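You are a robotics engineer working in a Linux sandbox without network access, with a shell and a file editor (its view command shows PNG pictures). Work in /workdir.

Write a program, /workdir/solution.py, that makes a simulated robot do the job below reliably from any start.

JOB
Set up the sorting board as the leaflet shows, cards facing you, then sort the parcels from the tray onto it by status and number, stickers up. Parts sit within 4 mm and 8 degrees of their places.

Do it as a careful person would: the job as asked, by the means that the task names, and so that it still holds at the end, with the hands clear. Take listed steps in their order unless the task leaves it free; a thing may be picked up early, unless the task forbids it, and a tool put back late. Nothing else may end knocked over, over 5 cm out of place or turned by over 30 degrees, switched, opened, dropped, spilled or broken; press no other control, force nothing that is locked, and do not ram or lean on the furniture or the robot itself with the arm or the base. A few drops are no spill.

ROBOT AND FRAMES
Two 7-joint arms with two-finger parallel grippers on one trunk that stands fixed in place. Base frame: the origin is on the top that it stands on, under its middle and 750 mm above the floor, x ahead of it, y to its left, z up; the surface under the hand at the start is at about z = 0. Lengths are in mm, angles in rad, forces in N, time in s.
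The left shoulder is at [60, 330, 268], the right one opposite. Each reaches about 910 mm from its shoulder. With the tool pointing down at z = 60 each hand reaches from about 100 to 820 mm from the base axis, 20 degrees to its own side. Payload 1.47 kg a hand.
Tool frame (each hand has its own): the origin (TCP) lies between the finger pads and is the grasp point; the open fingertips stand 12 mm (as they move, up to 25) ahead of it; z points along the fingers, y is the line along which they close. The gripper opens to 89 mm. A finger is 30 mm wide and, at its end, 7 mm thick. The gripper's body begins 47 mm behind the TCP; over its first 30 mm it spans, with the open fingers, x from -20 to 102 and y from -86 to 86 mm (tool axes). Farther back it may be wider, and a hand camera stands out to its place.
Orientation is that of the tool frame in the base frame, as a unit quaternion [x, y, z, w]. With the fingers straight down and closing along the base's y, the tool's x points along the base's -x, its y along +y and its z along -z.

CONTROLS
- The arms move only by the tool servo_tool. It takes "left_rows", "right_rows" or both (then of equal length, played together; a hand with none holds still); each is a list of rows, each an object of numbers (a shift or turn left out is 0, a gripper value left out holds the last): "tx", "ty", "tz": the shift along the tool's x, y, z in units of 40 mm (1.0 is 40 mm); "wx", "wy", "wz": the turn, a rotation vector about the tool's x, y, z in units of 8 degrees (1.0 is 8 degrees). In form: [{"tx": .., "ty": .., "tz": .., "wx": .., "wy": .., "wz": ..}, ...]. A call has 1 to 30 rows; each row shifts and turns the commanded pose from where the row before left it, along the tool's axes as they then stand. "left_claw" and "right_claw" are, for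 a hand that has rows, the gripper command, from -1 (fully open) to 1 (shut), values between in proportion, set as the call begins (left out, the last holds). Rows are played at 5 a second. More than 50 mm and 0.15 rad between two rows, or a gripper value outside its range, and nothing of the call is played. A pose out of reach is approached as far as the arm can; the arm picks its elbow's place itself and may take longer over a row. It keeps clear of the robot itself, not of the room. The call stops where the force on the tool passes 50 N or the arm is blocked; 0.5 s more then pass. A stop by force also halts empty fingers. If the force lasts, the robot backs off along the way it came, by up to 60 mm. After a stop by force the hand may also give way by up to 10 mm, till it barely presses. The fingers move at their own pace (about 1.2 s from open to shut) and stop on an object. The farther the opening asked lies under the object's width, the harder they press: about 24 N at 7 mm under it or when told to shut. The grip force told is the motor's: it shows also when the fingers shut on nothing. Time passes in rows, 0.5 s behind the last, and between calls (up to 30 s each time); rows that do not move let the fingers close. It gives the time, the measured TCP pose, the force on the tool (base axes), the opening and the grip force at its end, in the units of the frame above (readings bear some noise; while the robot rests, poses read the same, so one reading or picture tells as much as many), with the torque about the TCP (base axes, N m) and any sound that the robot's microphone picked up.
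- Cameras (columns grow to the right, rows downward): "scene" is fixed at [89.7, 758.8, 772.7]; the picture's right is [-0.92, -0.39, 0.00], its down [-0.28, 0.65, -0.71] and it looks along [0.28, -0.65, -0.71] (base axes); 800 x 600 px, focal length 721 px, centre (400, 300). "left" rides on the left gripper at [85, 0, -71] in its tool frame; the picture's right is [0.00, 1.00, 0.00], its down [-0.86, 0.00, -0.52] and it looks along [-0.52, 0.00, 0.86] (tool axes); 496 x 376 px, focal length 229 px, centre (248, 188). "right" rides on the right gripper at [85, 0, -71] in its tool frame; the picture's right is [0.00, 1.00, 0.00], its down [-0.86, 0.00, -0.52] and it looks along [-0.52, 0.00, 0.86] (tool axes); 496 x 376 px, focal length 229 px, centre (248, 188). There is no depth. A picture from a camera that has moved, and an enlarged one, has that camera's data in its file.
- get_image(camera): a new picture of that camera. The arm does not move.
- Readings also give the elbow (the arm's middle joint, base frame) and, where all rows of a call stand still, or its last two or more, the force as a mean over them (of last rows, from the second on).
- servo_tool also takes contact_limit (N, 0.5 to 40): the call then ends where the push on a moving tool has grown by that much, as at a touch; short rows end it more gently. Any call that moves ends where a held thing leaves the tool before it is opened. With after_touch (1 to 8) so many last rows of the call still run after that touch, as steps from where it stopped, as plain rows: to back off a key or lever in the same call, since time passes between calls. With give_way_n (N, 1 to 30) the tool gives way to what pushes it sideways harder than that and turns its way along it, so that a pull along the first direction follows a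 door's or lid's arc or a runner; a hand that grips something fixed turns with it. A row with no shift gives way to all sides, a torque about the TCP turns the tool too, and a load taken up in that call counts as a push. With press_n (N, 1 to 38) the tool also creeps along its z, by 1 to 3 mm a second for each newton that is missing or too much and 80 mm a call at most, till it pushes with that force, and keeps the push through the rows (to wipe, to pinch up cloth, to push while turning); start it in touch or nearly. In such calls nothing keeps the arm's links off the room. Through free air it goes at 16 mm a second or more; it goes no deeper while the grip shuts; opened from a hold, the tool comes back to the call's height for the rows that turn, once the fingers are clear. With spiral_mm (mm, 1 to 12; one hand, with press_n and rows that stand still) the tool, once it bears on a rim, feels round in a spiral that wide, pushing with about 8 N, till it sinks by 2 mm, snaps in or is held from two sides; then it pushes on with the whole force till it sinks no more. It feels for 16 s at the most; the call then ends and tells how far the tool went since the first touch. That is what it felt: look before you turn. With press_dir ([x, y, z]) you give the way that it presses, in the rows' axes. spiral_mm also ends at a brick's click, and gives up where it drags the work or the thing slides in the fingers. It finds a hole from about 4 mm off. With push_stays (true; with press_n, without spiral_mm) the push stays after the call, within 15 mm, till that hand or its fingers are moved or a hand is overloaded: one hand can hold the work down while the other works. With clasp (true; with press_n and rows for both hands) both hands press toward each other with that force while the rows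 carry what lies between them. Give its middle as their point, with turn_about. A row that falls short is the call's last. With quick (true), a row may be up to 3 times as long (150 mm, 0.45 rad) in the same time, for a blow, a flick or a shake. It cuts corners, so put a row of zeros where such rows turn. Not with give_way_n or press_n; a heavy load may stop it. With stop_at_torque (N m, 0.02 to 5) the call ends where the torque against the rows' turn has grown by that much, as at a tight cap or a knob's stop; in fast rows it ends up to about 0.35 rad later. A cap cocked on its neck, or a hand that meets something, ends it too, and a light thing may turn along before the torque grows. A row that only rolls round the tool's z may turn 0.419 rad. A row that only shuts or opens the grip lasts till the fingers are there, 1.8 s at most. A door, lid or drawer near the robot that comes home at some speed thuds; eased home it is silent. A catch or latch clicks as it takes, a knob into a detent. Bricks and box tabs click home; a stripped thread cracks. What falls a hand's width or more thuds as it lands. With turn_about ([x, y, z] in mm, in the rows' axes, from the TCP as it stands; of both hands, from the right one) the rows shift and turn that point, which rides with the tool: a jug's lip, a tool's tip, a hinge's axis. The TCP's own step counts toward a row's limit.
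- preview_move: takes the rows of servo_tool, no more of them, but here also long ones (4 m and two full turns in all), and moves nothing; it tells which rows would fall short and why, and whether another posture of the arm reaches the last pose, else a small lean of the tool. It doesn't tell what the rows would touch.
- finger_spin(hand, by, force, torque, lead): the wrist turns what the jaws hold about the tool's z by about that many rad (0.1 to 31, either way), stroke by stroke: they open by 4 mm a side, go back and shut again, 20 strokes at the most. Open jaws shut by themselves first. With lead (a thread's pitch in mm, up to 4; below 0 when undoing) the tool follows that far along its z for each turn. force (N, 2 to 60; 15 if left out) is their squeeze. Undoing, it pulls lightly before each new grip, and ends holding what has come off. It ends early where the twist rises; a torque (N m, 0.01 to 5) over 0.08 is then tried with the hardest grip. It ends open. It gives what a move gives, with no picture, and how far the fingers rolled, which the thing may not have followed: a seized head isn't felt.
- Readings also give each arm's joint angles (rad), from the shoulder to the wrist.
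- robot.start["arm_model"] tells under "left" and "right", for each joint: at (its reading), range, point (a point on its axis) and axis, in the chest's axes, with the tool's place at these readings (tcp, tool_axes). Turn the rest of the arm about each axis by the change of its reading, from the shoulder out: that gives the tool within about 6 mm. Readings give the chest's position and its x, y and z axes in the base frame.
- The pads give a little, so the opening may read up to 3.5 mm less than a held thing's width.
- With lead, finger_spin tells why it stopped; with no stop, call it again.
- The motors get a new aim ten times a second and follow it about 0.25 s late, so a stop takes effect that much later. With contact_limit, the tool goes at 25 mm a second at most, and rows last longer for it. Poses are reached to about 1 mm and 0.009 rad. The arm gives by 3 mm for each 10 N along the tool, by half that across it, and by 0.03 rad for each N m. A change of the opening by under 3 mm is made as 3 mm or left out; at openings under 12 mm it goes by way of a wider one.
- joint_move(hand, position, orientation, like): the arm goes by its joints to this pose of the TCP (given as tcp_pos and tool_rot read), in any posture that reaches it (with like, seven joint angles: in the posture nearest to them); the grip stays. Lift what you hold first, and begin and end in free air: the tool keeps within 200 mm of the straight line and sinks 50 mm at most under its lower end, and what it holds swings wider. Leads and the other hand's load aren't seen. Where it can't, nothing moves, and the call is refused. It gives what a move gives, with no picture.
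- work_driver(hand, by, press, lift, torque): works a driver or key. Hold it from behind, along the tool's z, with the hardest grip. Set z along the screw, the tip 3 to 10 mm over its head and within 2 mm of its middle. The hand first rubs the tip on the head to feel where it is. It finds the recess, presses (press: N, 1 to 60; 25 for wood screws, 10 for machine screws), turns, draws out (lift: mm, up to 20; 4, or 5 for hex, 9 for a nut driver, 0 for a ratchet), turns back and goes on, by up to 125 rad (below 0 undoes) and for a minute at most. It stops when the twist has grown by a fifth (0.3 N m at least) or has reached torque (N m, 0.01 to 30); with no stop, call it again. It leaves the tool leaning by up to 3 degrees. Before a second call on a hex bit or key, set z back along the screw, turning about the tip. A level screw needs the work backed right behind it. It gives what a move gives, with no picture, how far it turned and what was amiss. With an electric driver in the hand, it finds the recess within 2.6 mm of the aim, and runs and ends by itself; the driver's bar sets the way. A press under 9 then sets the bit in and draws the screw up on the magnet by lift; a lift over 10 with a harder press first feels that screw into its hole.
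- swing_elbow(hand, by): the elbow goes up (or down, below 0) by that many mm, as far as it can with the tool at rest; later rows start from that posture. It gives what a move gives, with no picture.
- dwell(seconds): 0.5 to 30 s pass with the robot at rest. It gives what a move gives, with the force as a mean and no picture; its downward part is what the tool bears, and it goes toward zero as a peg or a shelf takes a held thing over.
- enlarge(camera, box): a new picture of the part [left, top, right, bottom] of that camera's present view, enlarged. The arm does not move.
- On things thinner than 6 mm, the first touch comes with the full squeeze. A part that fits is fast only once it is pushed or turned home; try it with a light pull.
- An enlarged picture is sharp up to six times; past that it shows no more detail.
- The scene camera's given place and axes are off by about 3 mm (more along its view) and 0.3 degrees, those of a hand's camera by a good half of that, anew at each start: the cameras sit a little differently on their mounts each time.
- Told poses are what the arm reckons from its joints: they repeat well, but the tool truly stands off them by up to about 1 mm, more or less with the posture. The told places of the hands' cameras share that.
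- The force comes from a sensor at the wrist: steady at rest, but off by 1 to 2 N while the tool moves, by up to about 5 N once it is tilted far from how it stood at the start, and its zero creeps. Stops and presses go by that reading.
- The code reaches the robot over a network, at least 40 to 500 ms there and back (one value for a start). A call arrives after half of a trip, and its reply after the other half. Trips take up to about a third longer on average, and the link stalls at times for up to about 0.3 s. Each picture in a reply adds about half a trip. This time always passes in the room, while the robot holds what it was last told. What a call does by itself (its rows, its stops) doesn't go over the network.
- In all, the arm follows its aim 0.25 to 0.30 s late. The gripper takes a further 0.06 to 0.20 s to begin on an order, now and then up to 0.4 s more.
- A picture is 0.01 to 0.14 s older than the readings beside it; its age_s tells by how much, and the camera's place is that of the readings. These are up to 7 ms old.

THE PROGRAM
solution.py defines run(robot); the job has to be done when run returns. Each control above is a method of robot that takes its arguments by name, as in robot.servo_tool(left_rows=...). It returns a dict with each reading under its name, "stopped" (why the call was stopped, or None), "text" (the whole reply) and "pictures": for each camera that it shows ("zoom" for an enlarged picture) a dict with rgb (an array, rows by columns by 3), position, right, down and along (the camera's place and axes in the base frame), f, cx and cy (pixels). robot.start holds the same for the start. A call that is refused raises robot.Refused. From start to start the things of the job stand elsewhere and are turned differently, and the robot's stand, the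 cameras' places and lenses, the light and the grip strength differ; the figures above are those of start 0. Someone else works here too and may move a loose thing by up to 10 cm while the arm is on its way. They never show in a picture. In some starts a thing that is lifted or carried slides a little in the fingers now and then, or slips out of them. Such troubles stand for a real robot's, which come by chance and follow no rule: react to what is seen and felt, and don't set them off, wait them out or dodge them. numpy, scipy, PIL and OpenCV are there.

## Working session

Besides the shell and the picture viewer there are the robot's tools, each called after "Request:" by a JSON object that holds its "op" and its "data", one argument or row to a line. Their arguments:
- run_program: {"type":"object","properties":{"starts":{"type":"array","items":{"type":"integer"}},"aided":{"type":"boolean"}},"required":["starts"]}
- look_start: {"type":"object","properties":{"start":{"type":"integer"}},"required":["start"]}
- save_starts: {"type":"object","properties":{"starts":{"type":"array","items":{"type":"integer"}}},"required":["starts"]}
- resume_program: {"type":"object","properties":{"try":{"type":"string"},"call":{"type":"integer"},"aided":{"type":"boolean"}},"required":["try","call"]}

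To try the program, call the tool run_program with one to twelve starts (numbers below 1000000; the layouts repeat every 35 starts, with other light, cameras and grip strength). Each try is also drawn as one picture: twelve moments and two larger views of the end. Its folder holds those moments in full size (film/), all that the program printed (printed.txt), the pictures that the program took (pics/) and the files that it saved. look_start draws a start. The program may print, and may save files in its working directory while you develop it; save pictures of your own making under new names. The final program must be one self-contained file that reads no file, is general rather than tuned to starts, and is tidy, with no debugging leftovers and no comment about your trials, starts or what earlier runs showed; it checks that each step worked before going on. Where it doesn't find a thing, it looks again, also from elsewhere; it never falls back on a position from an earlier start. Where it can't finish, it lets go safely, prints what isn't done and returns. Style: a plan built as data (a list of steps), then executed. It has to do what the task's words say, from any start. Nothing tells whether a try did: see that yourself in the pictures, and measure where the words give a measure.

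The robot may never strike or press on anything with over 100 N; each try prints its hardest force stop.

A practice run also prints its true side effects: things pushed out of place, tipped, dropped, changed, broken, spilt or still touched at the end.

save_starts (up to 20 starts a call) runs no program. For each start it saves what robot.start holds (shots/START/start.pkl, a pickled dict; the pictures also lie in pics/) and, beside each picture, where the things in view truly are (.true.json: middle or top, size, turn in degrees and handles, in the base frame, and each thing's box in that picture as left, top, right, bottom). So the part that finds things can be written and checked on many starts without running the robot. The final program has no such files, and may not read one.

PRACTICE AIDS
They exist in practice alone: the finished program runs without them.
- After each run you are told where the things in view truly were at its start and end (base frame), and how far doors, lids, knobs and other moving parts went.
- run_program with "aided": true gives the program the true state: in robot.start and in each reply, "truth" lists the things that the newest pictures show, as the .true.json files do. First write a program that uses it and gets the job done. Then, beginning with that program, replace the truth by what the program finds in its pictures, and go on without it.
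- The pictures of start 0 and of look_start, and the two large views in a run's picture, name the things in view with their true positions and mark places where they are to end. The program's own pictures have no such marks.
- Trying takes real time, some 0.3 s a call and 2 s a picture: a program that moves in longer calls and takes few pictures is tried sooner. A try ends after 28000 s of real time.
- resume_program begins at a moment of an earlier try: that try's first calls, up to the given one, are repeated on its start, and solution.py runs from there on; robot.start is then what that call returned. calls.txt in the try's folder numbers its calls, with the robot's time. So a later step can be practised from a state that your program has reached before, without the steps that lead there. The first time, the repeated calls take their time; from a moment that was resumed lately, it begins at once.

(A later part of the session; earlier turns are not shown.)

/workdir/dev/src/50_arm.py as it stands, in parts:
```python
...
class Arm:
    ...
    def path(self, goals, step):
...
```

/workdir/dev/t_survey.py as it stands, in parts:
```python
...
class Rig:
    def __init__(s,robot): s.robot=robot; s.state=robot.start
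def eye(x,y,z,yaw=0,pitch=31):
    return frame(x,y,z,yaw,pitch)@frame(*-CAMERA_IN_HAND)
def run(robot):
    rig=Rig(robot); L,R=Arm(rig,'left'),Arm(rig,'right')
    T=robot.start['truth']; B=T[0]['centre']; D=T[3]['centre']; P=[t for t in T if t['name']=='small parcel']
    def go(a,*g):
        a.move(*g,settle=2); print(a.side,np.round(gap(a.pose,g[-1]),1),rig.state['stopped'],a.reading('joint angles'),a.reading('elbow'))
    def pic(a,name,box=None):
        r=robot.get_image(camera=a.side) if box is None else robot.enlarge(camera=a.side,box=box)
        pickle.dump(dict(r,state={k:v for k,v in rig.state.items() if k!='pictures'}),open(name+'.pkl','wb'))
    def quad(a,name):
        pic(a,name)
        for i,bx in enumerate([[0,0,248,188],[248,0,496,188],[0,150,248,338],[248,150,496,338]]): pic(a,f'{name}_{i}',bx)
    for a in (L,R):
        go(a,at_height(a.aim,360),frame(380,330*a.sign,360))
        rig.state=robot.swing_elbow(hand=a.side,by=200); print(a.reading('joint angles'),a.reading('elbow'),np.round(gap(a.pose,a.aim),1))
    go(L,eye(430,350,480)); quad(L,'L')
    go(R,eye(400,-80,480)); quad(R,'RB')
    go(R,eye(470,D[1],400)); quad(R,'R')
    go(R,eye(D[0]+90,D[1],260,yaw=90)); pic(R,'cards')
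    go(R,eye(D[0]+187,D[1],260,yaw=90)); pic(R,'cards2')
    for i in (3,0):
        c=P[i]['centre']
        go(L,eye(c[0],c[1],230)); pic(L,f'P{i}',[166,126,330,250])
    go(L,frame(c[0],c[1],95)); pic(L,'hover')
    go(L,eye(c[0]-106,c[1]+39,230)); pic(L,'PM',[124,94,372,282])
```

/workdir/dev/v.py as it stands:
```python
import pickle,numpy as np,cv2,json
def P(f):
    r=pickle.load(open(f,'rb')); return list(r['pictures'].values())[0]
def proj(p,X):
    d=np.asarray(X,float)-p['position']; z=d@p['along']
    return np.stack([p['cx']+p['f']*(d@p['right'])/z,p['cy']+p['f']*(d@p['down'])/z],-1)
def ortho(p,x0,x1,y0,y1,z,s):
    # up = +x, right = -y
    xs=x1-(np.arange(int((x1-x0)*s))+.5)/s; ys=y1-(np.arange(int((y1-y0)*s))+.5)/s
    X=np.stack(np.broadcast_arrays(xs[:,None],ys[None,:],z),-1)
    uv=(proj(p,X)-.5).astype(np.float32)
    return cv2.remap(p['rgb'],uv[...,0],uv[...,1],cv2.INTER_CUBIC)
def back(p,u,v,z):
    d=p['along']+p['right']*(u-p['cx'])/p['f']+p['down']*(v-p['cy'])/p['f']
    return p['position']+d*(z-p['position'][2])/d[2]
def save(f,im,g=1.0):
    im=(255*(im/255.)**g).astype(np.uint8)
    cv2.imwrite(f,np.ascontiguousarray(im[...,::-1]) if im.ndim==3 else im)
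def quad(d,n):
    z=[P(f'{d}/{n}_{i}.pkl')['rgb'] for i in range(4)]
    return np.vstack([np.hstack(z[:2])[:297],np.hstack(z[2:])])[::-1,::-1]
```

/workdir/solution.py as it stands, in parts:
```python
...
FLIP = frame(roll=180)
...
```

Request:
{"op": "run_program", "data": {
  "starts": [0,6,10,14,25,46,3,8],
  "aided": true
}}

```text
start 0: the program ran to its end; ended at 51 s after 34 calls; force stops 0; side effects: none; picture: runs/008_start0/film.png
truly, at the start (base frame, mm): sorting board middle [324.0, -96.0, 16.0], turned -91.0 degrees; short divider middle [330.0, -378.0, 31.0], turned -88.0 degrees; short divider middle [332.0, -412.0, 31.0], turned -88.0 degrees; short divider middle [333.0, -446.0, 31.0], turned -88.0 degrees; short divider middle [335.0, -480.0, 31.0], turned -88.0 degrees; short divider middle [336.0, -514.0, 31.0], turned -88.0 degrees; lane card middle [540.0, -481.0, 43.0], turned -88.0 degrees; lane card middle [498.0, -395.0, 43.0], turned -88.0 degrees; lane card middle [536.0, -393.0, 43.0], turned -88.0 degrees; lane card middle [502.0, -483.0, 43.0], turned -88.0 degrees; small parcel middle [461.0, 193.0, 25.0], turned -91.0 degrees; small parcel middle [249.0, 349.0, 22.0], turned -86.0 degrees; small parcel middle [249.0, 193.0, 28.0], turned -91.0 degrees; small parcel middle [461.0, 271.0, 25.0], turned -94.0 degrees; small parcel middle [461.0, 427.0, 21.0], turned -93.0 degrees; small parcel middle [355.0, 349.0, 27.0], turned -88.0 degrees
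truly, at the end (base frame, mm): sorting board middle [324.0, -96.0, 16.0], turned -91.0 degrees; short divider middle [330.0, -378.0, 31.0], turned -88.0 degrees; short divider middle [332.0, -412.0, 31.0], turned -88.0 degrees; short divider middle [333.0, -446.0, 31.0], turned -88.0 degrees; short divider middle [335.0, -480.0, 31.0], turned -88.0 degrees; short divider middle [336.0, -514.0, 31.0], turned -88.0 degrees; lane card middle [540.0, -481.0, 43.0], turned -88.0 degrees; lane card middle [502.0, -483.0, 43.0], turned -88.0 degrees; small parcel middle [461.0, 193.0, 25.0], turned -91.0 degrees; small parcel middle [249.0, 349.0, 22.0], turned -86.0 degrees; small parcel middle [249.0, 193.0, 28.0], turned -91.0 degrees; small parcel middle [461.0, 271.0, 25.0], turned -94.0 degrees; small parcel middle [461.0, 427.0, 21.0], turned -93.0 degrees; small parcel middle [355.0, 349.0, 27.0], turned -88.0 degrees; small parcel middle [355.0, 271.0, 24.0], turned -91.0 degrees; small parcel middle [355.0, 427.0, 20.0], turned -93.0 degrees
left [1.1 0.3] None [-0.08, -0.532, 0.056, 2.157, 0.031, 1.515, -0.033] [-42.9, 318.9, 546.9]
[-0.08, -0.532, 0.056, 2.157, 0.031, 1.515, -0.033] [-42.9, 318.9, 546.9] [1.  0.3]
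right [0.9 0.3] None [-0.77, -0.642, 0.518, 2.136, 0.304, 1.583, -0.337] [-22.0, -215.1, 529.9]
[-0.326, -0.545, 0.229, 2.149, 0.12, 1.529, -0.133] [-39.0, -284.0, 544.7] [0.8 0.2]
left [0.7 0.3] None [-0.094, -0.168, 0.038, 1.525, -0.03, 2.318, -0.072] [63.0, 328.0, 565.9]
right [1.2 0.2] None [-0.131, -0.026, 0.686, 1.396, 0.365, 2.211, 0.705] [96.8, -301.0, 562.0]
right [1.5 0.2] None [-0.414, -0.066, 0.152, 1.667, -0.145, 2.065, -0.297] [93.1, -336.2, 564.0]
right [1.3 0.4] None [-0.41, -0.278, 0.068, 2.386, -0.62, 0.941, -1.562] [34.0, -314.8, 563.8]
right [1.5 0.4] None [-0.375, 0.033, 0.113, 2.054, -0.634, 1.007, -1.496] [120.1, -346.9, 558.9]
left [0.6 0. ] None [-0.012, -0.108, 0.148, 2.194, 0.082, 1.593, 0.108] [80.0, 322.9, 565.2]
left [0.8 0.1] None [0.075, -0.051, 0.241, 2.133, 0.169, 1.578, 0.267] [95.0, 314.9, 563.0]
left [0.3 0.2] None [0.084, 0.061, 0.246, 2.393, -0.023, 0.688, 0.344] [128.1, 312.1, 557.1]
left [1.  0.2] None [0.105, -0.449, 0.175, 2.501, 0.202, 1.613, 0.195] [-21.2, 329.1, 554.9]

start 6: the program ran to its end; ended at 44 s after 34 calls; force stops 0; side effects: none; picture: runs/008_start6/film.png
truly, at the start (base frame, mm): sorting board middle [310.0, 28.0, 16.0], turned 1.0 degrees; short divider middle [329.0, -276.0, 31.0], turned -85.0 degrees; short divider middle [332.0, -310.0, 31.0], turned -85.0 degrees; short divider middle [334.0, -344.0, 31.0], turned -85.0 degrees; short divider middle [337.0, -377.0, 31.0], turned -85.0 degrees; short divider middle [340.0, -411.0, 31.0], turned -85.0 degrees; lane card middle [542.0, -371.0, 43.0], turned -85.0 degrees; lane card middle [497.0, -287.0, 43.0], turned -85.0 degrees; lane card middle [535.0, -284.0, 43.0], turned -85.0 degrees; lane card middle [504.0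, -374.0, 43.0], turned -85.0 degrees; small parcel middle [461.0, 293.0, 25.0], turned -91.0 degrees; small parcel middle [249.0, 449.0, 22.0], turned -86.0 degrees; small parcel middle [249.0, 293.0, 28.0], turned -91.0 degrees; small parcel middle [656.0, 406.0, 21.0], turned -22.0 degrees; small parcel middle [461.0, 527.0, 21.0], turned -93.0 degrees; small parcel middle [355.0, 449.0, 27.0], turned -88.0 degrees
truly, at the end (base frame, mm): sorting board middle [310.0, 28.0, 16.0], turned 1.0 degrees; short divider middle [329.0, -276.0, 31.0], turned -85.0 degrees; short divider middle [332.0, -310.0, 31.0], turned -85.0 degrees; short divider middle [334.0, -344.0, 31.0], turned -85.0 degrees; short divider middle [337.0, -377.0, 31.0], turned -85.0 degrees; short divider middle [340.0, -411.0, 31.0], turned -85.0 degrees; lane card middle [542.0, -371.0, 43.0], turned -85.0 degrees; lane card middle [497.0, -287.0, 43.0], turned -85.0 degrees; lane card middle [535.0, -284.0, 43.0], turned -85.0 degrees; lane card middle [504.0, -374.0, 43.0], turned -85.0 degrees; small parcel middle [461.0, 293.0, 25.0], turned -91.0 degrees; small parcel middle [249.0, 449.0, 22.0], turned -86.0 degrees; small parcel middle [249.0, 293.0, 28.0], turned -91.0 degrees; small parcel middle [656.0, 406.0, 21.0], turned -22.0 degrees; small parcel middle [461.0, 527.0, 21.0], turned -93.0 degrees; small parcel middle [355.0, 449.0, 27.0], turned -88.0 degrees
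left [0.5 0.3] None [-0.04, -0.529, 0.026, 2.152, 0.016, 1.517, -0.016] [-41.9, 325.0, 547.1]
[-0.04, -0.529, 0.026, 2.152, 0.016, 1.517, -0.016] [-41.9, 325.0, 547.1] [0.5 0.3]
right [0.6 0.3] None [0.166, -0.531, -0.117, 2.15, -0.061, 1.52, 0.066] [-41.0, -352.8, 546.9]
[0.166, -0.531, -0.117, 2.15, -0.061, 1.52, 0.066] [-41.0, -352.8, 546.9] [0.7 0.2]
left [0.5 0.2] None [-0.052, -0.164, 0.003, 1.522, -0.033, 2.323, -0.066] [63.9, 330.0, 566.0]
right [0.5 0.1] None [0.346, -0.021, 0.225, 1.396, 0.356, 2.204, 0.719] [99.0, -304.0, 562.2]
right [0.9 0.2] None [0.086, -0.117, -0.106, 1.716, -0.026, 2.084, -0.021] [77.9, -334.1, 565.0]
right [1.1 0.2] None [0.168, -0.342, -0.188, 2.409, -0.668, 1.155, -1.276] [12.9, -348.1, 561.1]
right [0.8 0.2] None [0.169, -0.009, -0.202, 2.086, -0.609, 1.124, -1.316] [109.6, -332.0, 562.0]
left [0.9 0.2] None [-0.098, 0.569, -0.035, 1.293, -0.049, 1.817, -0.133] [261.1, 350.9, 487.0]
left [0.5 0.2] None [0.028, -0.115, 0.058, 2.203, 0.051, 1.593, 0.068] [78.1, 326.2, 564.9]
left [1.1 0.2] None [0.028, -0.003, 0.065, 2.47, 0.002, 0.677, 0.089] [110.8, 325.1, 561.1]
left [0.5 0.2] None [-0.01, -0.497, 0.002, 2.539, -0.002, 1.637, -0.009] [-34.0, 329.0, 550.8]

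start 10: the program ran to its end; ended at 44 s after 34 calls; force stops 0; side effects: none; picture: runs/008_start10/film.png
truly, at the start (base frame, mm): sorting board middle [349.0, 52.0, 16.0], turned -90.0 degrees; short divider middle [337.0, -218.0, 31.0], turned -92.0 degrees; short divider middle [336.0, -252.0, 31.0], turned -92.0 degrees; short divider middle [334.0, -286.0, 31.0], turned -92.0 degrees; short divider middle [333.0, -320.0, 31.0], turned -92.0 degrees; short divider middle [332.0, -354.0, 31.0], turned -92.0 degrees; lane card middle [537.0, -338.0, 43.0], turned -92.0 degrees; lane card middle [503.0, -249.0, 43.0], turned -92.0 degrees; lane card middle [541.0, -250.0, 43.0], turned -92.0 degrees; lane card middle [499.0, -337.0, 43.0], turned -92.0 degrees; small parcel middle [461.0, 343.0, 25.0], turned -91.0 degrees; small parcel middle [249.0, 499.0, 22.0], turned -86.0 degrees; small parcel middle [249.0, 343.0, 28.0], turned -91.0 degrees; small parcel middle [461.0, 421.0, 25.0], turned -94.0 degrees; small parcel middle [461.0, 577.0, 21.0], turned -93.0 degrees; small parcel middle [355.0, 499.0, 27.0], turned -88.0 degrees
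truly, at the end (base frame, mm): sorting board middle [349.0, 52.0, 16.0], turned -90.0 degrees; short divider middle [337.0, -218.0, 31.0], turned -92.0 degrees; short divider middle [336.0, -252.0, 31.0], turned -92.0 degrees; short divider middle [334.0, -286.0, 31.0], turned -92.0 degrees; short divider middle [333.0, -320.0, 31.0], turned -92.0 degrees; short divider middle [332.0, -354.0, 31.0], turned -92.0 degrees; lane card middle [537.0, -338.0, 43.0], turned -92.0 degrees; lane card middle [503.0, -249.0, 43.0], turned -92.0 degrees; lane card middle [541.0, -250.0, 43.0], turned -92.0 degrees; lane card middle [499.0, -337.0, 43.0], turned -92.0 degrees; small parcel middle [461.0, 343.0, 25.0], turned -91.0 degrees; small parcel middle [249.0, 499.0, 22.0], turned -86.0 degrees; small parcel middle [249.0, 343.0, 28.0], turned -91.0 degrees; small parcel middle [461.0, 421.0, 25.0], turned -94.0 degrees; small parcel middle [461.0, 577.0, 21.0], turned -93.0 degrees; small parcel middle [355.0, 499.0, 27.0], turned -88.0 degrees
left [0.5 0.3] None [0.374, -0.552, -0.267, 2.147, -0.136, 1.532, 0.15] [-37.8, 383.1, 544.1]
[0.374, -0.552, -0.267, 2.147, -0.136, 1.532, 0.15] [-37.8, 383.1, 544.1] [0.5 0.3]
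right [0.8 0.2] None [0.082, -0.529, -0.056, 2.154, -0.03, 1.517, 0.033] [-41.9, -341.1, 547.0]
[0.082, -0.529, -0.056, 2.154, -0.03, 1.517, 0.033] [-41.9, -341.1, 547.0] [0.8 0.2]
left [0.7 0.2] None [0.361, -0.176, -0.351, 1.522, -0.056, 2.323, 0.009] [64.0, 348.1, 564.8]
right [0.7 0.1] None [0.267, -0.023, 0.3, 1.398, 0.358, 2.204, 0.712] [98.1, -304.0, 561.9]
right [0.8 0.1] None [0.058, -0.108, 0.037, 1.707, 0.059, 2.082, 0.106] [80.1, -327.0, 565.0]
right [0.4 0.3] None [0.155, -0.321, -0.026, 2.382, -0.579, 1.22, -1.194] [18.1, -338.0, 563.1]
right [0.6 0.3] None [0.14, 0.002, -0.04, 2.061, -0.578, 1.203, -1.222] [113.0, -324.9, 561.2]
left [0.6 0.2] None [0.258, -0.096, -0.459, 2.173, -0.136, 1.593, -0.152] [84.0, 348.1, 564.0]
left [0.6 0.2] None [0.333, -0.126, -0.353, 2.204, -0.042, 1.597, 0.009] [77.9, 343.1, 564.9]
left [0.5 0.3] None [0.319, -0.007, -0.353, 2.477, -0.002, 0.67, -0.028] [110.0, 332.1, 561.1]
left [0.5 0.4] None [0.267, -0.518, -0.384, 2.522, -0.192, 1.655, 0.024] [-34.1, 376.0, 547.1]

start 14: the program ran to its end; ended at 41 s after 34 calls; force stops 0; side effects: none; picture: runs/008_start14/film.png
truly, at the start (base frame, mm): sorting board middle [326.0, -186.0, 16.0], turned -91.0 degrees; short divider middle [282.0, -456.0, 31.0], turned -91.0 degrees; short divider middle [281.0, -490.0, 31.0], turned -91.0 degrees; short divider middle [281.0, -524.0, 31.0], turned -91.0 degrees; short divider middle [280.0, -558.0, 31.0], turned -91.0 degrees; short divider middle [280.0, -592.0, 31.0], turned -91.0 degrees; lane card middle [485.0, -570.0, 43.0], turned -91.0 degrees; lane card middle [448.0, -482.0, 43.0], turned -91.0 degrees; lane card middle [486.0, -482.0, 43.0], turned -91.0 degrees; lane card middle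 [447.0, -570.0, 43.0], turned -91.0 degrees; small parcel middle [461.0, 93.0, 25.0], turned -91.0 degrees; small parcel middle [249.0, 249.0, 22.0], turned -86.0 degrees; small parcel middle [249.0, 93.0, 28.0], turned -91.0 degrees; small parcel middle [564.0, 221.0, 21.0], turned -151.0 degrees; small parcel middle [461.0, 327.0, 21.0], turned -93.0 degrees; small parcel middle [355.0, 249.0, 27.0], turned -88.0 degrees
truly, at the end (base frame, mm): sorting board middle [326.0, -186.0, 16.0], turned -91.0 degrees; short divider middle [282.0, -456.0, 31.0], turned -91.0 degrees; short divider middle [281.0, -490.0, 31.0], turned -91.0 degrees; short divider middle [281.0, -524.0, 31.0], turned -91.0 degrees; short divider middle [280.0, -558.0, 31.0], turned -91.0 degrees; short divider middle [280.0, -592.0, 31.0], turned -91.0 degrees; lane card middle [485.0, -570.0, 43.0], turned -91.0 degrees; lane card middle [448.0, -482.0, 43.0], turned -91.0 degrees; lane card middle [486.0, -482.0, 43.0], turned -91.0 degrees; lane card middle [447.0, -570.0, 43.0], turned -91.0 degrees; small parcel middle [461.0, 93.0, 25.0], turned -91.0 degrees; small parcel middle [249.0, 249.0, 22.0], turned -86.0 degrees; small parcel middle [249.0, 93.0, 28.0], turned -91.0 degrees; small parcel middle [564.0, 221.0, 21.0], turned -151.0 degrees; small parcel middle [355.0, 249.0, 27.0], turned -88.0 degrees; small parcel middle [355.0, 171.0, 24.0], turned -91.0 degrees
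left [0.4 0.1] None [-0.365, -0.55, 0.258, 2.149, 0.136, 1.529, -0.148] [-38.0, 277.8, 544.1]
[-0.363, -0.55, 0.258, 2.149, 0.136, 1.529, -0.148] [-38.0, 277.8, 544.1] [0.4 0.1]
right [0.7 0.2] None [-0.328, -0.545, 0.234, 2.147, 0.119, 1.529, -0.131] [-38.1, -284.1, 545.1]
[-0.328, -0.545, 0.234, 2.147, 0.119, 1.529, -0.131] [-38.1, -284.1, 545.1] [0.7 0.2]
left [0.4 0.3] None [-0.377, -0.171, 0.279, 1.522, -0.014, 2.32, -0.126] [65.0, 317.0, 565.0]
right [1.1 0.3] None [-0.129, -0.024, 0.688, 1.393, 0.363, 2.211, 0.71] [98.0, -300.9, 562.0]
right [1.1 0.3] None [-0.468, 0.023, 0.059, 1.569, -0.236, 2.044, -0.459] [114.0, -353.9, 560.0]
right [0.9 0.3] None [-0.517, -0.33, -0.08, 2.454, -0.672, 0.81, -1.742] [18.8, -311.0, 562.0]
right [0.9 0.3] None [-0.459, -0.04, -0.016, 2.157, -0.648, 0.869, -1.653] [96.1, -349.1, 562.9]
left [0.7 0.3] None [-0.18, 0.276, 0.431, 1.761, 0.024, 1.653, 0.26] [187.0, 331.0, 537.0]
left [1.  0.2] None [-0.026, 0.094, 0.56, 1.993, 0.22, 1.541, 0.48] [133.1, 304.1, 555.1]
left [0.3 0.2] None [0.04, 0.209, 0.499, 2.231, -0.145, 0.735, 0.639] [165.1, 301.0, 545.0]
left [0.7 0.2] None [-0.017, -0.332, 0.532, 2.372, 0.393, 1.573, 0.346] [8.0, 302.0, 559.9]

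start 25: the program ran to its end; ended at 35 s after 34 calls; force stops 0; side effects: none; picture: runs/008_start25/film.png
truly, at the start (base frame, mm): sorting board middle [327.0, 7.0, 16.0], turned -90.0 degrees; short divider middle [350.0, -257.0, 31.0], turned -93.0 degrees; short divider middle [348.0, -291.0, 31.0], turned -93.0 degrees; short divider middle [347.0, -325.0, 31.0], turned -93.0 degrees; short divider middle [345.0, -359.0, 31.0], turned -93.0 degrees; short divider middle [343.0, -393.0, 31.0], turned -93.0 degrees; lane card middle [549.0, -380.0, 43.0], turned -93.0 degrees; lane card middle [516.0, -290.0, 43.0], turned -93.0 degrees; lane card middle [554.0, -292.0, 43.0], turned -93.0 degrees; lane card middle [511.0, -378.0, 43.0], turned -93.0 degrees; small parcel middle [461.0, 293.0, 25.0], turned -91.0 degrees; small parcel middle [249.0, 449.0, 22.0], turned -86.0 degrees; small parcel middle [249.0, 293.0, 28.0], turned -91.0 degrees; small parcel middle [559.0, 417.0, 21.0], turned -167.0 degrees; small parcel middle [461.0, 527.0, 21.0], turned -93.0 degrees; small parcel middle [355.0, 449.0, 27.0], turned -88.0 degrees
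truly, at the end (base frame, mm): sorting board middle [327.0, 7.0, 16.0], turned -90.0 degrees; short divider middle [350.0, -257.0, 31.0], turned -93.0 degrees; short divider middle [348.0, -291.0, 31.0], turned -93.0 degrees; short divider middle [347.0, -325.0, 31.0], turned -93.0 degrees; short divider middle [345.0, -359.0, 31.0], turned -93.0 degrees; short divider middle [343.0, -393.0, 31.0], turned -93.0 degrees; lane card middle [549.0, -380.0, 43.0], turned -93.0 degrees; lane card middle [516.0, -290.0, 43.0], turned -93.0 degrees; lane card middle [554.0, -292.0, 43.0], turned -93.0 degrees; lane card middle [511.0, -378.0, 43.0], turned -93.0 degrees; small parcel middle [461.0, 293.0, 25.0], turned -91.0 degrees; small parcel middle [249.0, 449.0, 22.0], turned -86.0 degrees; small parcel middle [249.0, 293.0, 28.0], turned -91.0 degrees; small parcel middle [559.0, 417.0, 21.0], turned -167.0 degrees; small parcel middle [461.0, 527.0, 21.0], turned -93.0 degrees; small parcel middle [355.0, 449.0, 27.0], turned -88.0 degrees
left [0.5 0.2] None [0.358, -0.555, -0.253, 2.152, -0.134, 1.527, 0.147] [-38.9, 381.0, 544.1]
[0.36, -0.553, -0.253, 2.152, -0.134, 1.527, 0.147] [-38.9, 381.0, 544.1] [0.6 0.2]
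right [0.5 0.1] None [0.545, -0.583, -0.382, 2.145, -0.206, 1.545, 0.227] [-33.0, -408.9, 539.1]
[0.367, -0.552, -0.26, 2.149, -0.136, 1.529, 0.148] [-38.0, -381.9, 544.1] [0.4 0.1]
left [0.7 0.4] None [0.347, -0.182, -0.335, 1.527, -0.056, 2.32, 0.007] [62.0, 348.0, 564.9]
right [0.6 0.2] None [0.527, -0.017, 0.045, 1.395, 0.354, 2.204, 0.719] [99.9, -304.0, 562.2]
right [0.7 0.2] None [0.272, -0.117, -0.243, 1.71, -0.007, 2.087, 0.038] [79.1, -338.0, 565.0]
right [1.1 0.3] None [0.389, -0.302, -0.34, 2.351, -0.688, 1.21, -1.215] [30.0, -361.0, 563.0]
right [1.2 0.2] None [0.38, 0.038, -0.374, 2.03, -0.583, 1.148, -1.3] [123.0, -325.0, 558.9]
left [0.6 0.1] None [0.216, 0.241, -0.422, 1.801, -0.016, 1.649, -0.22] [178.1, 326.0, 541.2]
left [0.8 0.1] None [0.375, -0.122, -0.276, 2.206, 0.023, 1.59, 0.103] [78.9, 337.8, 565.0]
left [0.1 0.2] None [0.36, 0.0, -0.267, 2.466, -0.002, 0.677, 0.091] [111.8, 325.0, 561.0]
left [1.1 0.2] None [0.333, -0.524, -0.302, 2.541, -0.094, 1.642, 0.131] [-32.0, 377.7, 547.2]

start 46: the program ran to its end; ended at 37 s after 34 calls; force stops 0; side effects: none; picture: runs/008_start46/film.png
truly, at the start (base frame, mm): sorting board middle [285.0, -5.0, 16.0], turned 2.0 degrees; short divider middle [320.0, -268.0, 31.0], turned -85.0 degrees; short divider middle [323.0, -302.0, 31.0], turned -85.0 degrees; short divider middle [326.0, -336.0, 31.0], turned -85.0 degrees; short divider middle [328.0, -370.0, 31.0], turned -85.0 degrees; short divider middle [331.0, -403.0, 31.0], turned -85.0 degrees; lane card middle [533.0, -363.0, 43.0], turned -85.0 degrees; lane card middle [488.0, -278.0, 43.0], turned -85.0 degrees; lane card middle [526.0, -275.0, 43.0], turned -85.0 degrees; lane card middle [496.0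, -366.0, 43.0], turned -85.0 degrees; small parcel middle [461.0, 293.0, 25.0], turned -91.0 degrees; small parcel middle [249.0, 449.0, 22.0], turned -86.0 degrees; small parcel middle [249.0, 293.0, 28.0], turned -91.0 degrees; small parcel middle [461.0, 371.0, 25.0], turned -94.0 degrees; small parcel middle [461.0, 527.0, 21.0], turned -93.0 degrees; small parcel middle [355.0, 449.0, 27.0], turned -88.0 degrees
truly, at the end (base frame, mm): sorting board middle [285.0, -5.0, 16.0], turned 2.0 degrees; short divider middle [320.0, -268.0, 31.0], turned -85.0 degrees; short divider middle [323.0, -302.0, 31.0], turned -85.0 degrees; short divider middle [326.0, -336.0, 31.0], turned -85.0 degrees; short divider middle [328.0, -370.0, 31.0], turned -85.0 degrees; short divider middle [331.0, -403.0, 31.0], turned -85.0 degrees; lane card middle [533.0, -363.0, 43.0], turned -85.0 degrees; lane card middle [488.0, -278.0, 43.0], turned -85.0 degrees; lane card middle [526.0, -275.0, 43.0], turned -85.0 degrees; lane card middle [496.0, -366.0, 43.0], turned -85.0 degrees; small parcel middle [461.0, 293.0, 25.0], turned -91.0 degrees; small parcel middle [249.0, 449.0, 22.0], turned -86.0 degrees; small parcel middle [249.0, 293.0, 28.0], turned -91.0 degrees; small parcel middle [461.0, 371.0, 25.0], turned -94.0 degrees; small parcel middle [461.0, 527.0, 21.0], turned -93.0 degrees; small parcel middle [355.0, 449.0, 27.0], turned -88.0 degrees
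left [0.6 0.3] None [2.159, 0.73, -2.506, 2.128, 0.407, 1.634, -0.45] [-5.2, 176.0, 515.1]
[2.672, 0.567, -2.813, 2.147, 0.175, 1.539, -0.19] [-36.0, 263.2, 541.7] [0.9 0.4]
right [0.5 0.2] None [-0.082, -0.529, 0.058, 2.15, 0.031, 1.52, -0.031] [-41.9, -319.0, 546.9]
[-0.08, -0.529, 0.059, 2.15, 0.031, 1.52, -0.031] [-41.9, -319.0, 546.9] [0.6 0.2]
left [0.6 0.2] None [2.372, 0.208, -2.539, 1.522, 0.014, 2.321, -0.199] [68.0, 295.9, 563.9]
right [0.2 0.1] None [0.113, -0.021, 0.452, 1.396, 0.36, 2.204, 0.71] [98.1, -302.9, 562.0]
right [0.5 0.2] None [-0.124, -0.115, 0.101, 1.712, -0.002, 2.086, -0.028] [79.1, -327.0, 565.0]
right [0.5 0.2] None [-0.007, -0.365, -0.009, 2.435, -0.607, 1.14, -1.306] [4.0, -329.9, 560.0]
right [0.7 0.3] None [-0.01, -0.033, -0.005, 2.11, -0.606, 1.133, -1.3] [103.0, -330.9, 563.0]
left [0.6 0.4] None [2.358, 0.145, -2.485, 2.201, 0.009, 1.593, -0.154] [81.9, 306.0, 564.1]
left [0.8 0. ] None [2.459, 0.157, -2.407, 2.201, 0.115, 1.602, -0.01] [76.0, 297.8, 563.8]
left [0.9 0.5] None [2.363, 0.0, -2.272, 2.464, -0.003, 0.681, 0.098] [112.0, 324.9, 561.0]
left [0.4 0.2] None [2.457, 0.606, -2.553, 2.532, 0.187, 1.67, -0.302] [-22.9, 225.1, 533.9]

start 3: the program ran to its end; ended at 44 s after 34 calls; force stops 0; side effects: none; picture: runs/008_start3/film.png
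truly, at the start (base frame, mm): sorting board middle [317.0, 1.0, 16.0], turned -89.0 degrees; short divider middle [337.0, -264.0, 31.0], turned -88.0 degrees; short divider middle [339.0, -298.0, 31.0], turned -88.0 degrees; short divider middle [340.0, -332.0, 31.0], turned -88.0 degrees; short divider middle [342.0, -365.0, 31.0], turned -88.0 degrees; short divider middle [343.0, -399.0, 31.0], turned -88.0 degrees; lane card middle [547.0, -367.0, 43.0], turned -88.0 degrees; lane card middle [505.0, -281.0, 43.0], turned -88.0 degrees; lane card middle [543.0, -279.0, 43.0], turned -88.0 degrees; lane card middle [509.0, -368.0, 43.0], turned -88.0 degrees; small parcel middle [461.0, 293.0, 25.0], turned -91.0 degrees; small parcel middle [249.0, 449.0, 22.0], turned -86.0 degrees; small parcel middle [249.0, 293.0, 28.0], turned -91.0 degrees; small parcel middle [461.0, 371.0, 25.0], turned -94.0 degrees; small parcel middle [461.0, 527.0, 21.0], turned -93.0 degrees; small parcel middle [355.0, 449.0, 27.0], turned -88.0 degrees
truly, at the end (base frame, mm): sorting board middle [317.0, 1.0, 16.0], turned -89.0 degrees; short divider middle [337.0, -264.0, 31.0], turned -88.0 degrees; short divider middle [339.0, -298.0, 31.0], turned -88.0 degrees; short divider middle [340.0, -332.0, 31.0], turned -88.0 degrees; short divider middle [342.0, -365.0, 31.0], turned -88.0 degrees; short divider middle [343.0, -399.0, 31.0], turned -88.0 degrees; lane card middle [547.0, -367.0, 43.0], turned -88.0 degrees; lane card middle [505.0, -281.0, 43.0], turned -88.0 degrees; lane card middle [543.0, -279.0, 43.0], turned -88.0 degrees; lane card middle [509.0, -368.0, 43.0], turned -88.0 degrees; small parcel middle [461.0, 293.0, 25.0], turned -91.0 degrees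; small parcel middle [249.0, 449.0, 22.0], turned -86.0 degrees; small parcel middle [249.0, 293.0, 28.0], turned -91.0 degrees; small parcel middle [461.0, 371.0, 25.0], turned -94.0 degrees; small parcel middle [355.0, 449.0, 27.0], turned -88.0 degrees; small parcel middle [355.0, 371.0, 24.0], turned -91.0 degrees
left [0.9 0.3] None [0.492, -0.572, -0.349, 2.145, -0.183, 1.539, 0.199] [-35.0, 401.0, 541.0]
[0.265, -0.539, -0.194, 2.149, -0.096, 1.524, 0.101] [-40.0, 368.0, 545.8] [0.7 0.3]
right [0.2 0.2] None [-0.038, -0.529, 0.026, 2.152, 0.016, 1.517, -0.016] [-43.1, -325.2, 547.0]
[-0.038, -0.529, 0.026, 2.152, 0.016, 1.517, -0.017] [-42.0, -325.0, 547.1] [0.2 0.2]
left [0.7 0.3] None [0.253, -0.169, -0.257, 1.518, -0.052, 2.325, -0.017] [64.0, 342.9, 565.0]
right [0.4 0.2] None [0.157, -0.019, 0.412, 1.393, 0.356, 2.206, 0.716] [97.8, -303.0, 562.1]
right [0.6 0.1] None [-0.082, -0.115, 0.073, 1.712, 0.0, 2.086, -0.01] [78.2, -327.9, 565.0]
right [0.8 0.3] None [0.016, -0.311, -0.019, 2.384, -0.604, 1.147, -1.292] [20.0, -332.1, 563.1]
right [0.8 0.3] None [0.014, 0.014, -0.019, 2.053, -0.595, 1.148, -1.3] [117.2, -330.0, 559.8]
left [0.5 0.2] None [0.204, -0.12, -0.291, 2.201, -0.075, 1.595, -0.059] [77.9, 342.1, 564.9]
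left [0.3 0.2] None [0.284, -0.117, -0.188, 2.203, 0.028, 1.592, 0.093] [79.1, 334.9, 564.8]
left [0.6 0.2] None [0.272, -0.002, -0.182, 2.468, 0.002, 0.675, 0.087] [112.0, 325.1, 561.0]
left [0.8 0.4] None [0.237, -0.51, -0.22, 2.538, -0.066, 1.642, 0.086] [-33.1, 364.1, 549.0]

start 8: the program ran to its end; ended at 39 s after 34 calls; force stops 0; side effects: none; picture: runs/008_start8/film.png
truly, at the start (base frame, mm): sorting board middle [348.0, 8.0, 16.0], turned -88.0 degrees; short divider middle [321.0, -278.0, 31.0], turned -87.0 degrees; short divider middle [322.0, -312.0, 31.0], turned -87.0 degrees; short divider middle [324.0, -346.0, 31.0], turned -87.0 degrees; short divider middle [326.0, -380.0, 31.0], turned -87.0 degrees; short divider middle [327.0, -414.0, 31.0], turned -87.0 degrees; lane card middle [531.0, -381.0, 43.0], turned -87.0 degrees; lane card middle [489.0, -294.0, 43.0], turned -87.0 degrees; lane card middle [527.0, -293.0, 43.0], turned -87.0 degrees; lane card middle [493.0, -382.0, 43.0], turned -87.0 degrees; small parcel middle [461.0, 293.0, 25.0], turned -91.0 degrees; small parcel middle [249.0, 449.0, 22.0], turned -86.0 degrees; small parcel middle [249.0, 293.0, 28.0], turned -91.0 degrees; small parcel middle [461.0, 371.0, 25.0], turned -94.0 degrees; small parcel middle [461.0, 527.0, 21.0], turned -93.0 degrees; small parcel middle [355.0, 449.0, 27.0], turned -88.0 degrees
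truly, at the end (base frame, mm): sorting board middle [348.0, 8.0, 16.0], turned -88.0 degrees; short divider middle [321.0, -278.0, 31.0], turned -87.0 degrees; short divider middle [322.0, -312.0, 31.0], turned -87.0 degrees; short divider middle [324.0, -346.0, 31.0], turned -87.0 degrees; short divider middle [326.0, -380.0, 31.0], turned -87.0 degrees; short divider middle [327.0, -414.0, 31.0], turned -87.0 degrees; lane card middle [531.0, -381.0, 43.0], turned -87.0 degrees; lane card middle [489.0, -294.0, 43.0], turned -87.0 degrees; lane card middle [527.0, -293.0, 43.0], turned -87.0 degrees; lane card middle [493.0, -382.0, 43.0], turned -87.0 degrees; small parcel middle [461.0, 293.0, 25.0], turned -91.0 degrees; small parcel middle [249.0, 449.0, 22.0], turned -86.0 degrees; small parcel middle [249.0, 293.0, 28.0], turned -91.0 degrees; small parcel middle [461.0, 371.0, 25.0], turned -94.0 degrees; small parcel middle [355.0, 449.0, 27.0], turned -88.0 degrees; small parcel middle [355.0, 371.0, 24.0], turned -91.0 degrees
left [0.6 0.2] None [0.079, -0.525, -0.058, 2.149, -0.028, 1.52, 0.03] [-40.9, 341.1, 548.0]
[0.079, -0.525, -0.058, 2.149, -0.028, 1.52, 0.03] [-40.9, 341.1, 548.0] [0.5 0.2]
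right [0.4 0.2] None [0.101, -0.531, -0.072, 2.154, -0.037, 1.517, 0.042] [-41.9, -343.9, 547.0]
[0.101, -0.531, -0.072, 2.154, -0.037, 1.517, 0.042] [-41.9, -343.9, 547.0] [0.3 0.1]
left [1.  0.2] None [0.066, -0.166, -0.096, 1.522, -0.04, 2.323, -0.045] [64.0, 335.0, 565.9]
right [1.1 0.1] None [0.284, -0.026, 0.283, 1.403, 0.356, 2.201, 0.712] [97.0, -304.1, 562.1]
right [1.4 0.1] None [0.028, -0.117, -0.061, 1.717, -0.024, 2.08, -0.037] [78.0, -332.9, 565.1]
right [1.2 0.1] None [0.124, -0.37, -0.155, 2.435, -0.663, 1.155, -1.292] [4.1, -345.0, 560.0]
right [1.4 0.2] None [0.129, -0.037, -0.166, 2.117, -0.616, 1.124, -1.318] [102.2, -333.0, 563.1]
left [0.6 0.2] None [0.037, -0.115, -0.129, 2.199, -0.061, 1.595, -0.075] [77.8, 336.1, 565.1]
left [0.6 0.3] None [0.122, -0.115, -0.03, 2.201, 0.042, 1.593, 0.079] [78.9, 329.1, 565.0]
left [0.6 0.3] None [0.115, 0.0, -0.024, 2.466, 0.0, 0.679, 0.091] [112.0, 324.9, 561.1]
left [0.3 0.1] None [0.105, -0.494, -0.098, 2.536, -0.031, 1.641, 0.037] [-32.0, 345.1, 551.0]
```

```bash
cd /workdir; python3 -c "
import sys; sys.path.insert(0,'dev')
from v import *
S=[0,6,10,14,25,46,3,8]
f=lambda s,n:P(f'runs/008_start{s}/{n}.pkl')['rgb'][::-1,::-1]
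a=np.hstack([f(s,'P3')[30:346,98:398] for s in S[:6]])
b=np.hstack([cv2.resize(f(s,n),(450,341),interpolation=cv2.INTER_AREA) for s,n in [(0,'L'),(6,'L'),(10,'RB'),(14,'R')]])
c=np.hstack([cv2.resize(f(s,n),(450,341),interpolation=cv2.INTER_AREA) for s,n in [(0,'cards'),(6,'cards2'),(10,'hover'),(8,'PM')]])
save('dev/a.png',np.vstack([a,b,c]))
"
```

```text
(no output)
```

View /workdir/dev/a.png

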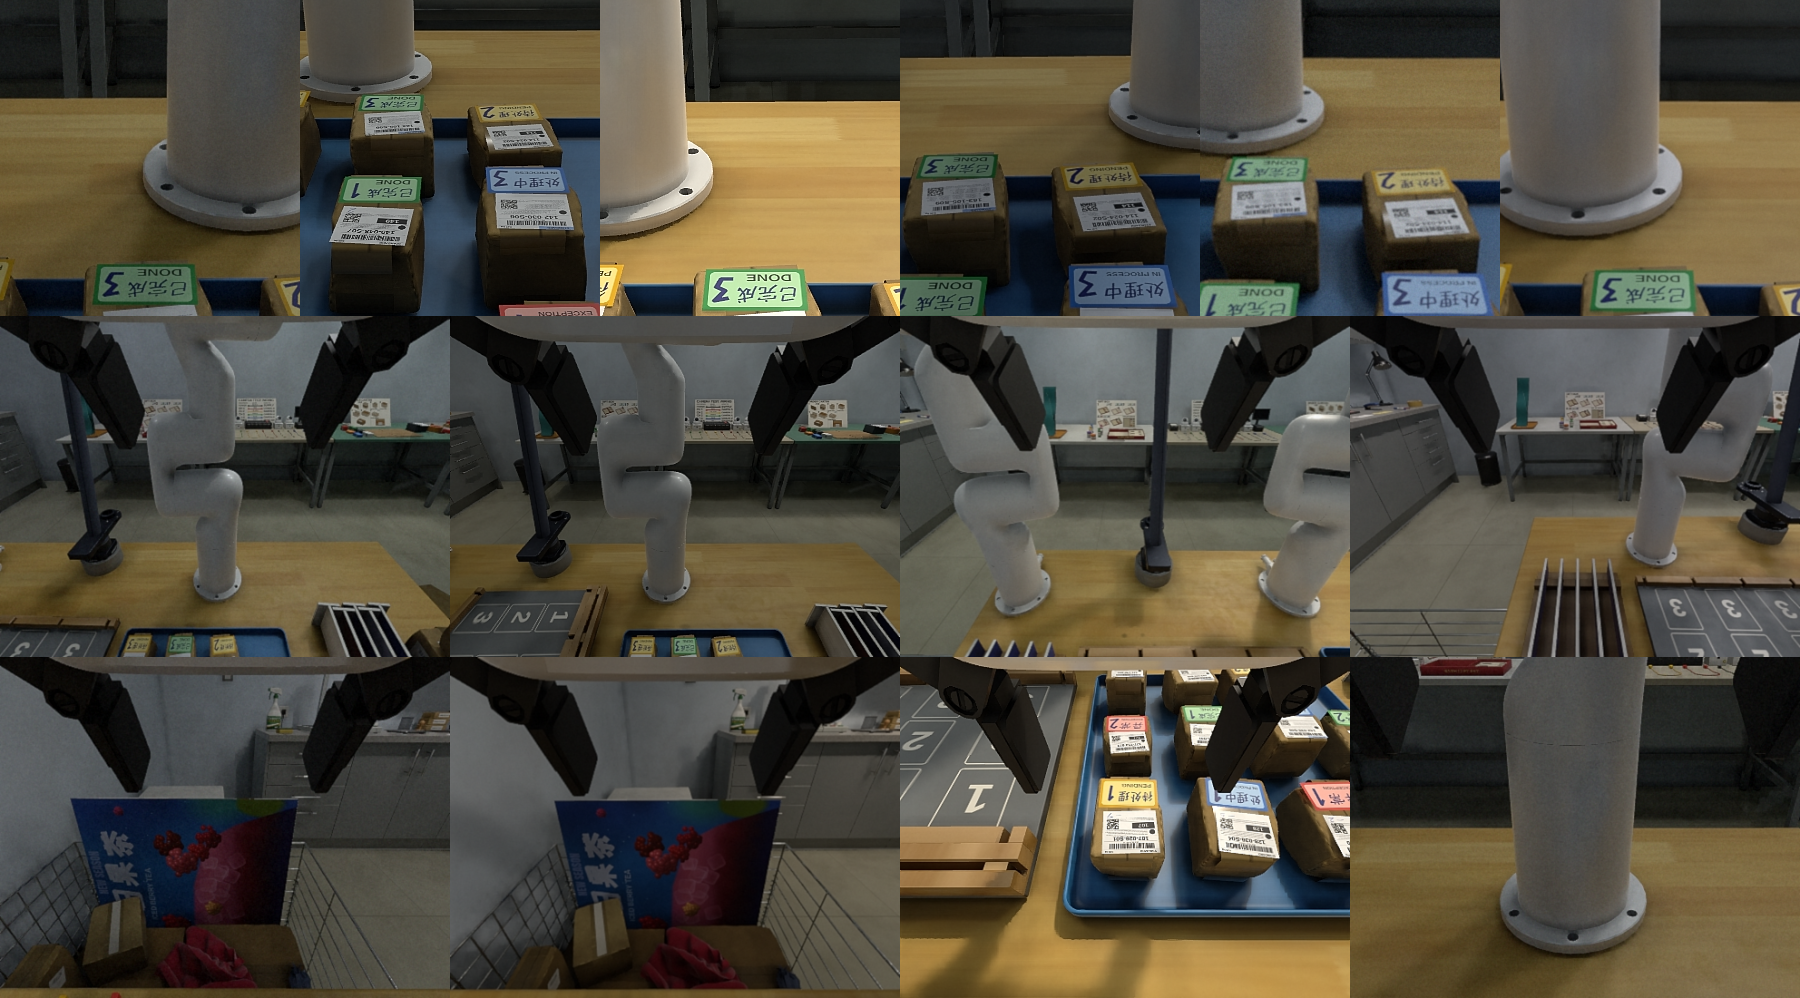

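```bash
cd /workdir; python3 - <<'E'
s=open('dev/t_survey.py').read()
s=s.replace("pitch=31","pitch=-31")
s=s.replace("def run(robot):\n","def run(robot):\n    log=open('log.txt','w')\n    def print(*a): log.write(' '.join(map(str,a))+'\\n'); log.flush()\n")
s=s.replace("rig.state=robot.swing_elbow(hand=a.side,by=200);","rig.state=robot.joint_move(hand=a.side,position=a.aim[:3,3].tolist(),orientation=Rotation.from_matrix((a.aim@FLIP)[:3,:3]).as_quat().tolist(),like=[0,-.53,0,2.15,0,1.52,0]);print(rig.state['t'],rig.state['stopped']);")
s=s.replace("go(R,eye(D[0]+90,D[1],260,yaw=90)); pic(R,'cards')","go(R,eye(D[0]+187,D[1],300)); pic(R,'cards',[124,94,372,282])")
open('dev/t_survey.py','w').write(s)
E
cat dev/src/*.py dev/t_survey.py > solution.py
```

```text
(no output)
```

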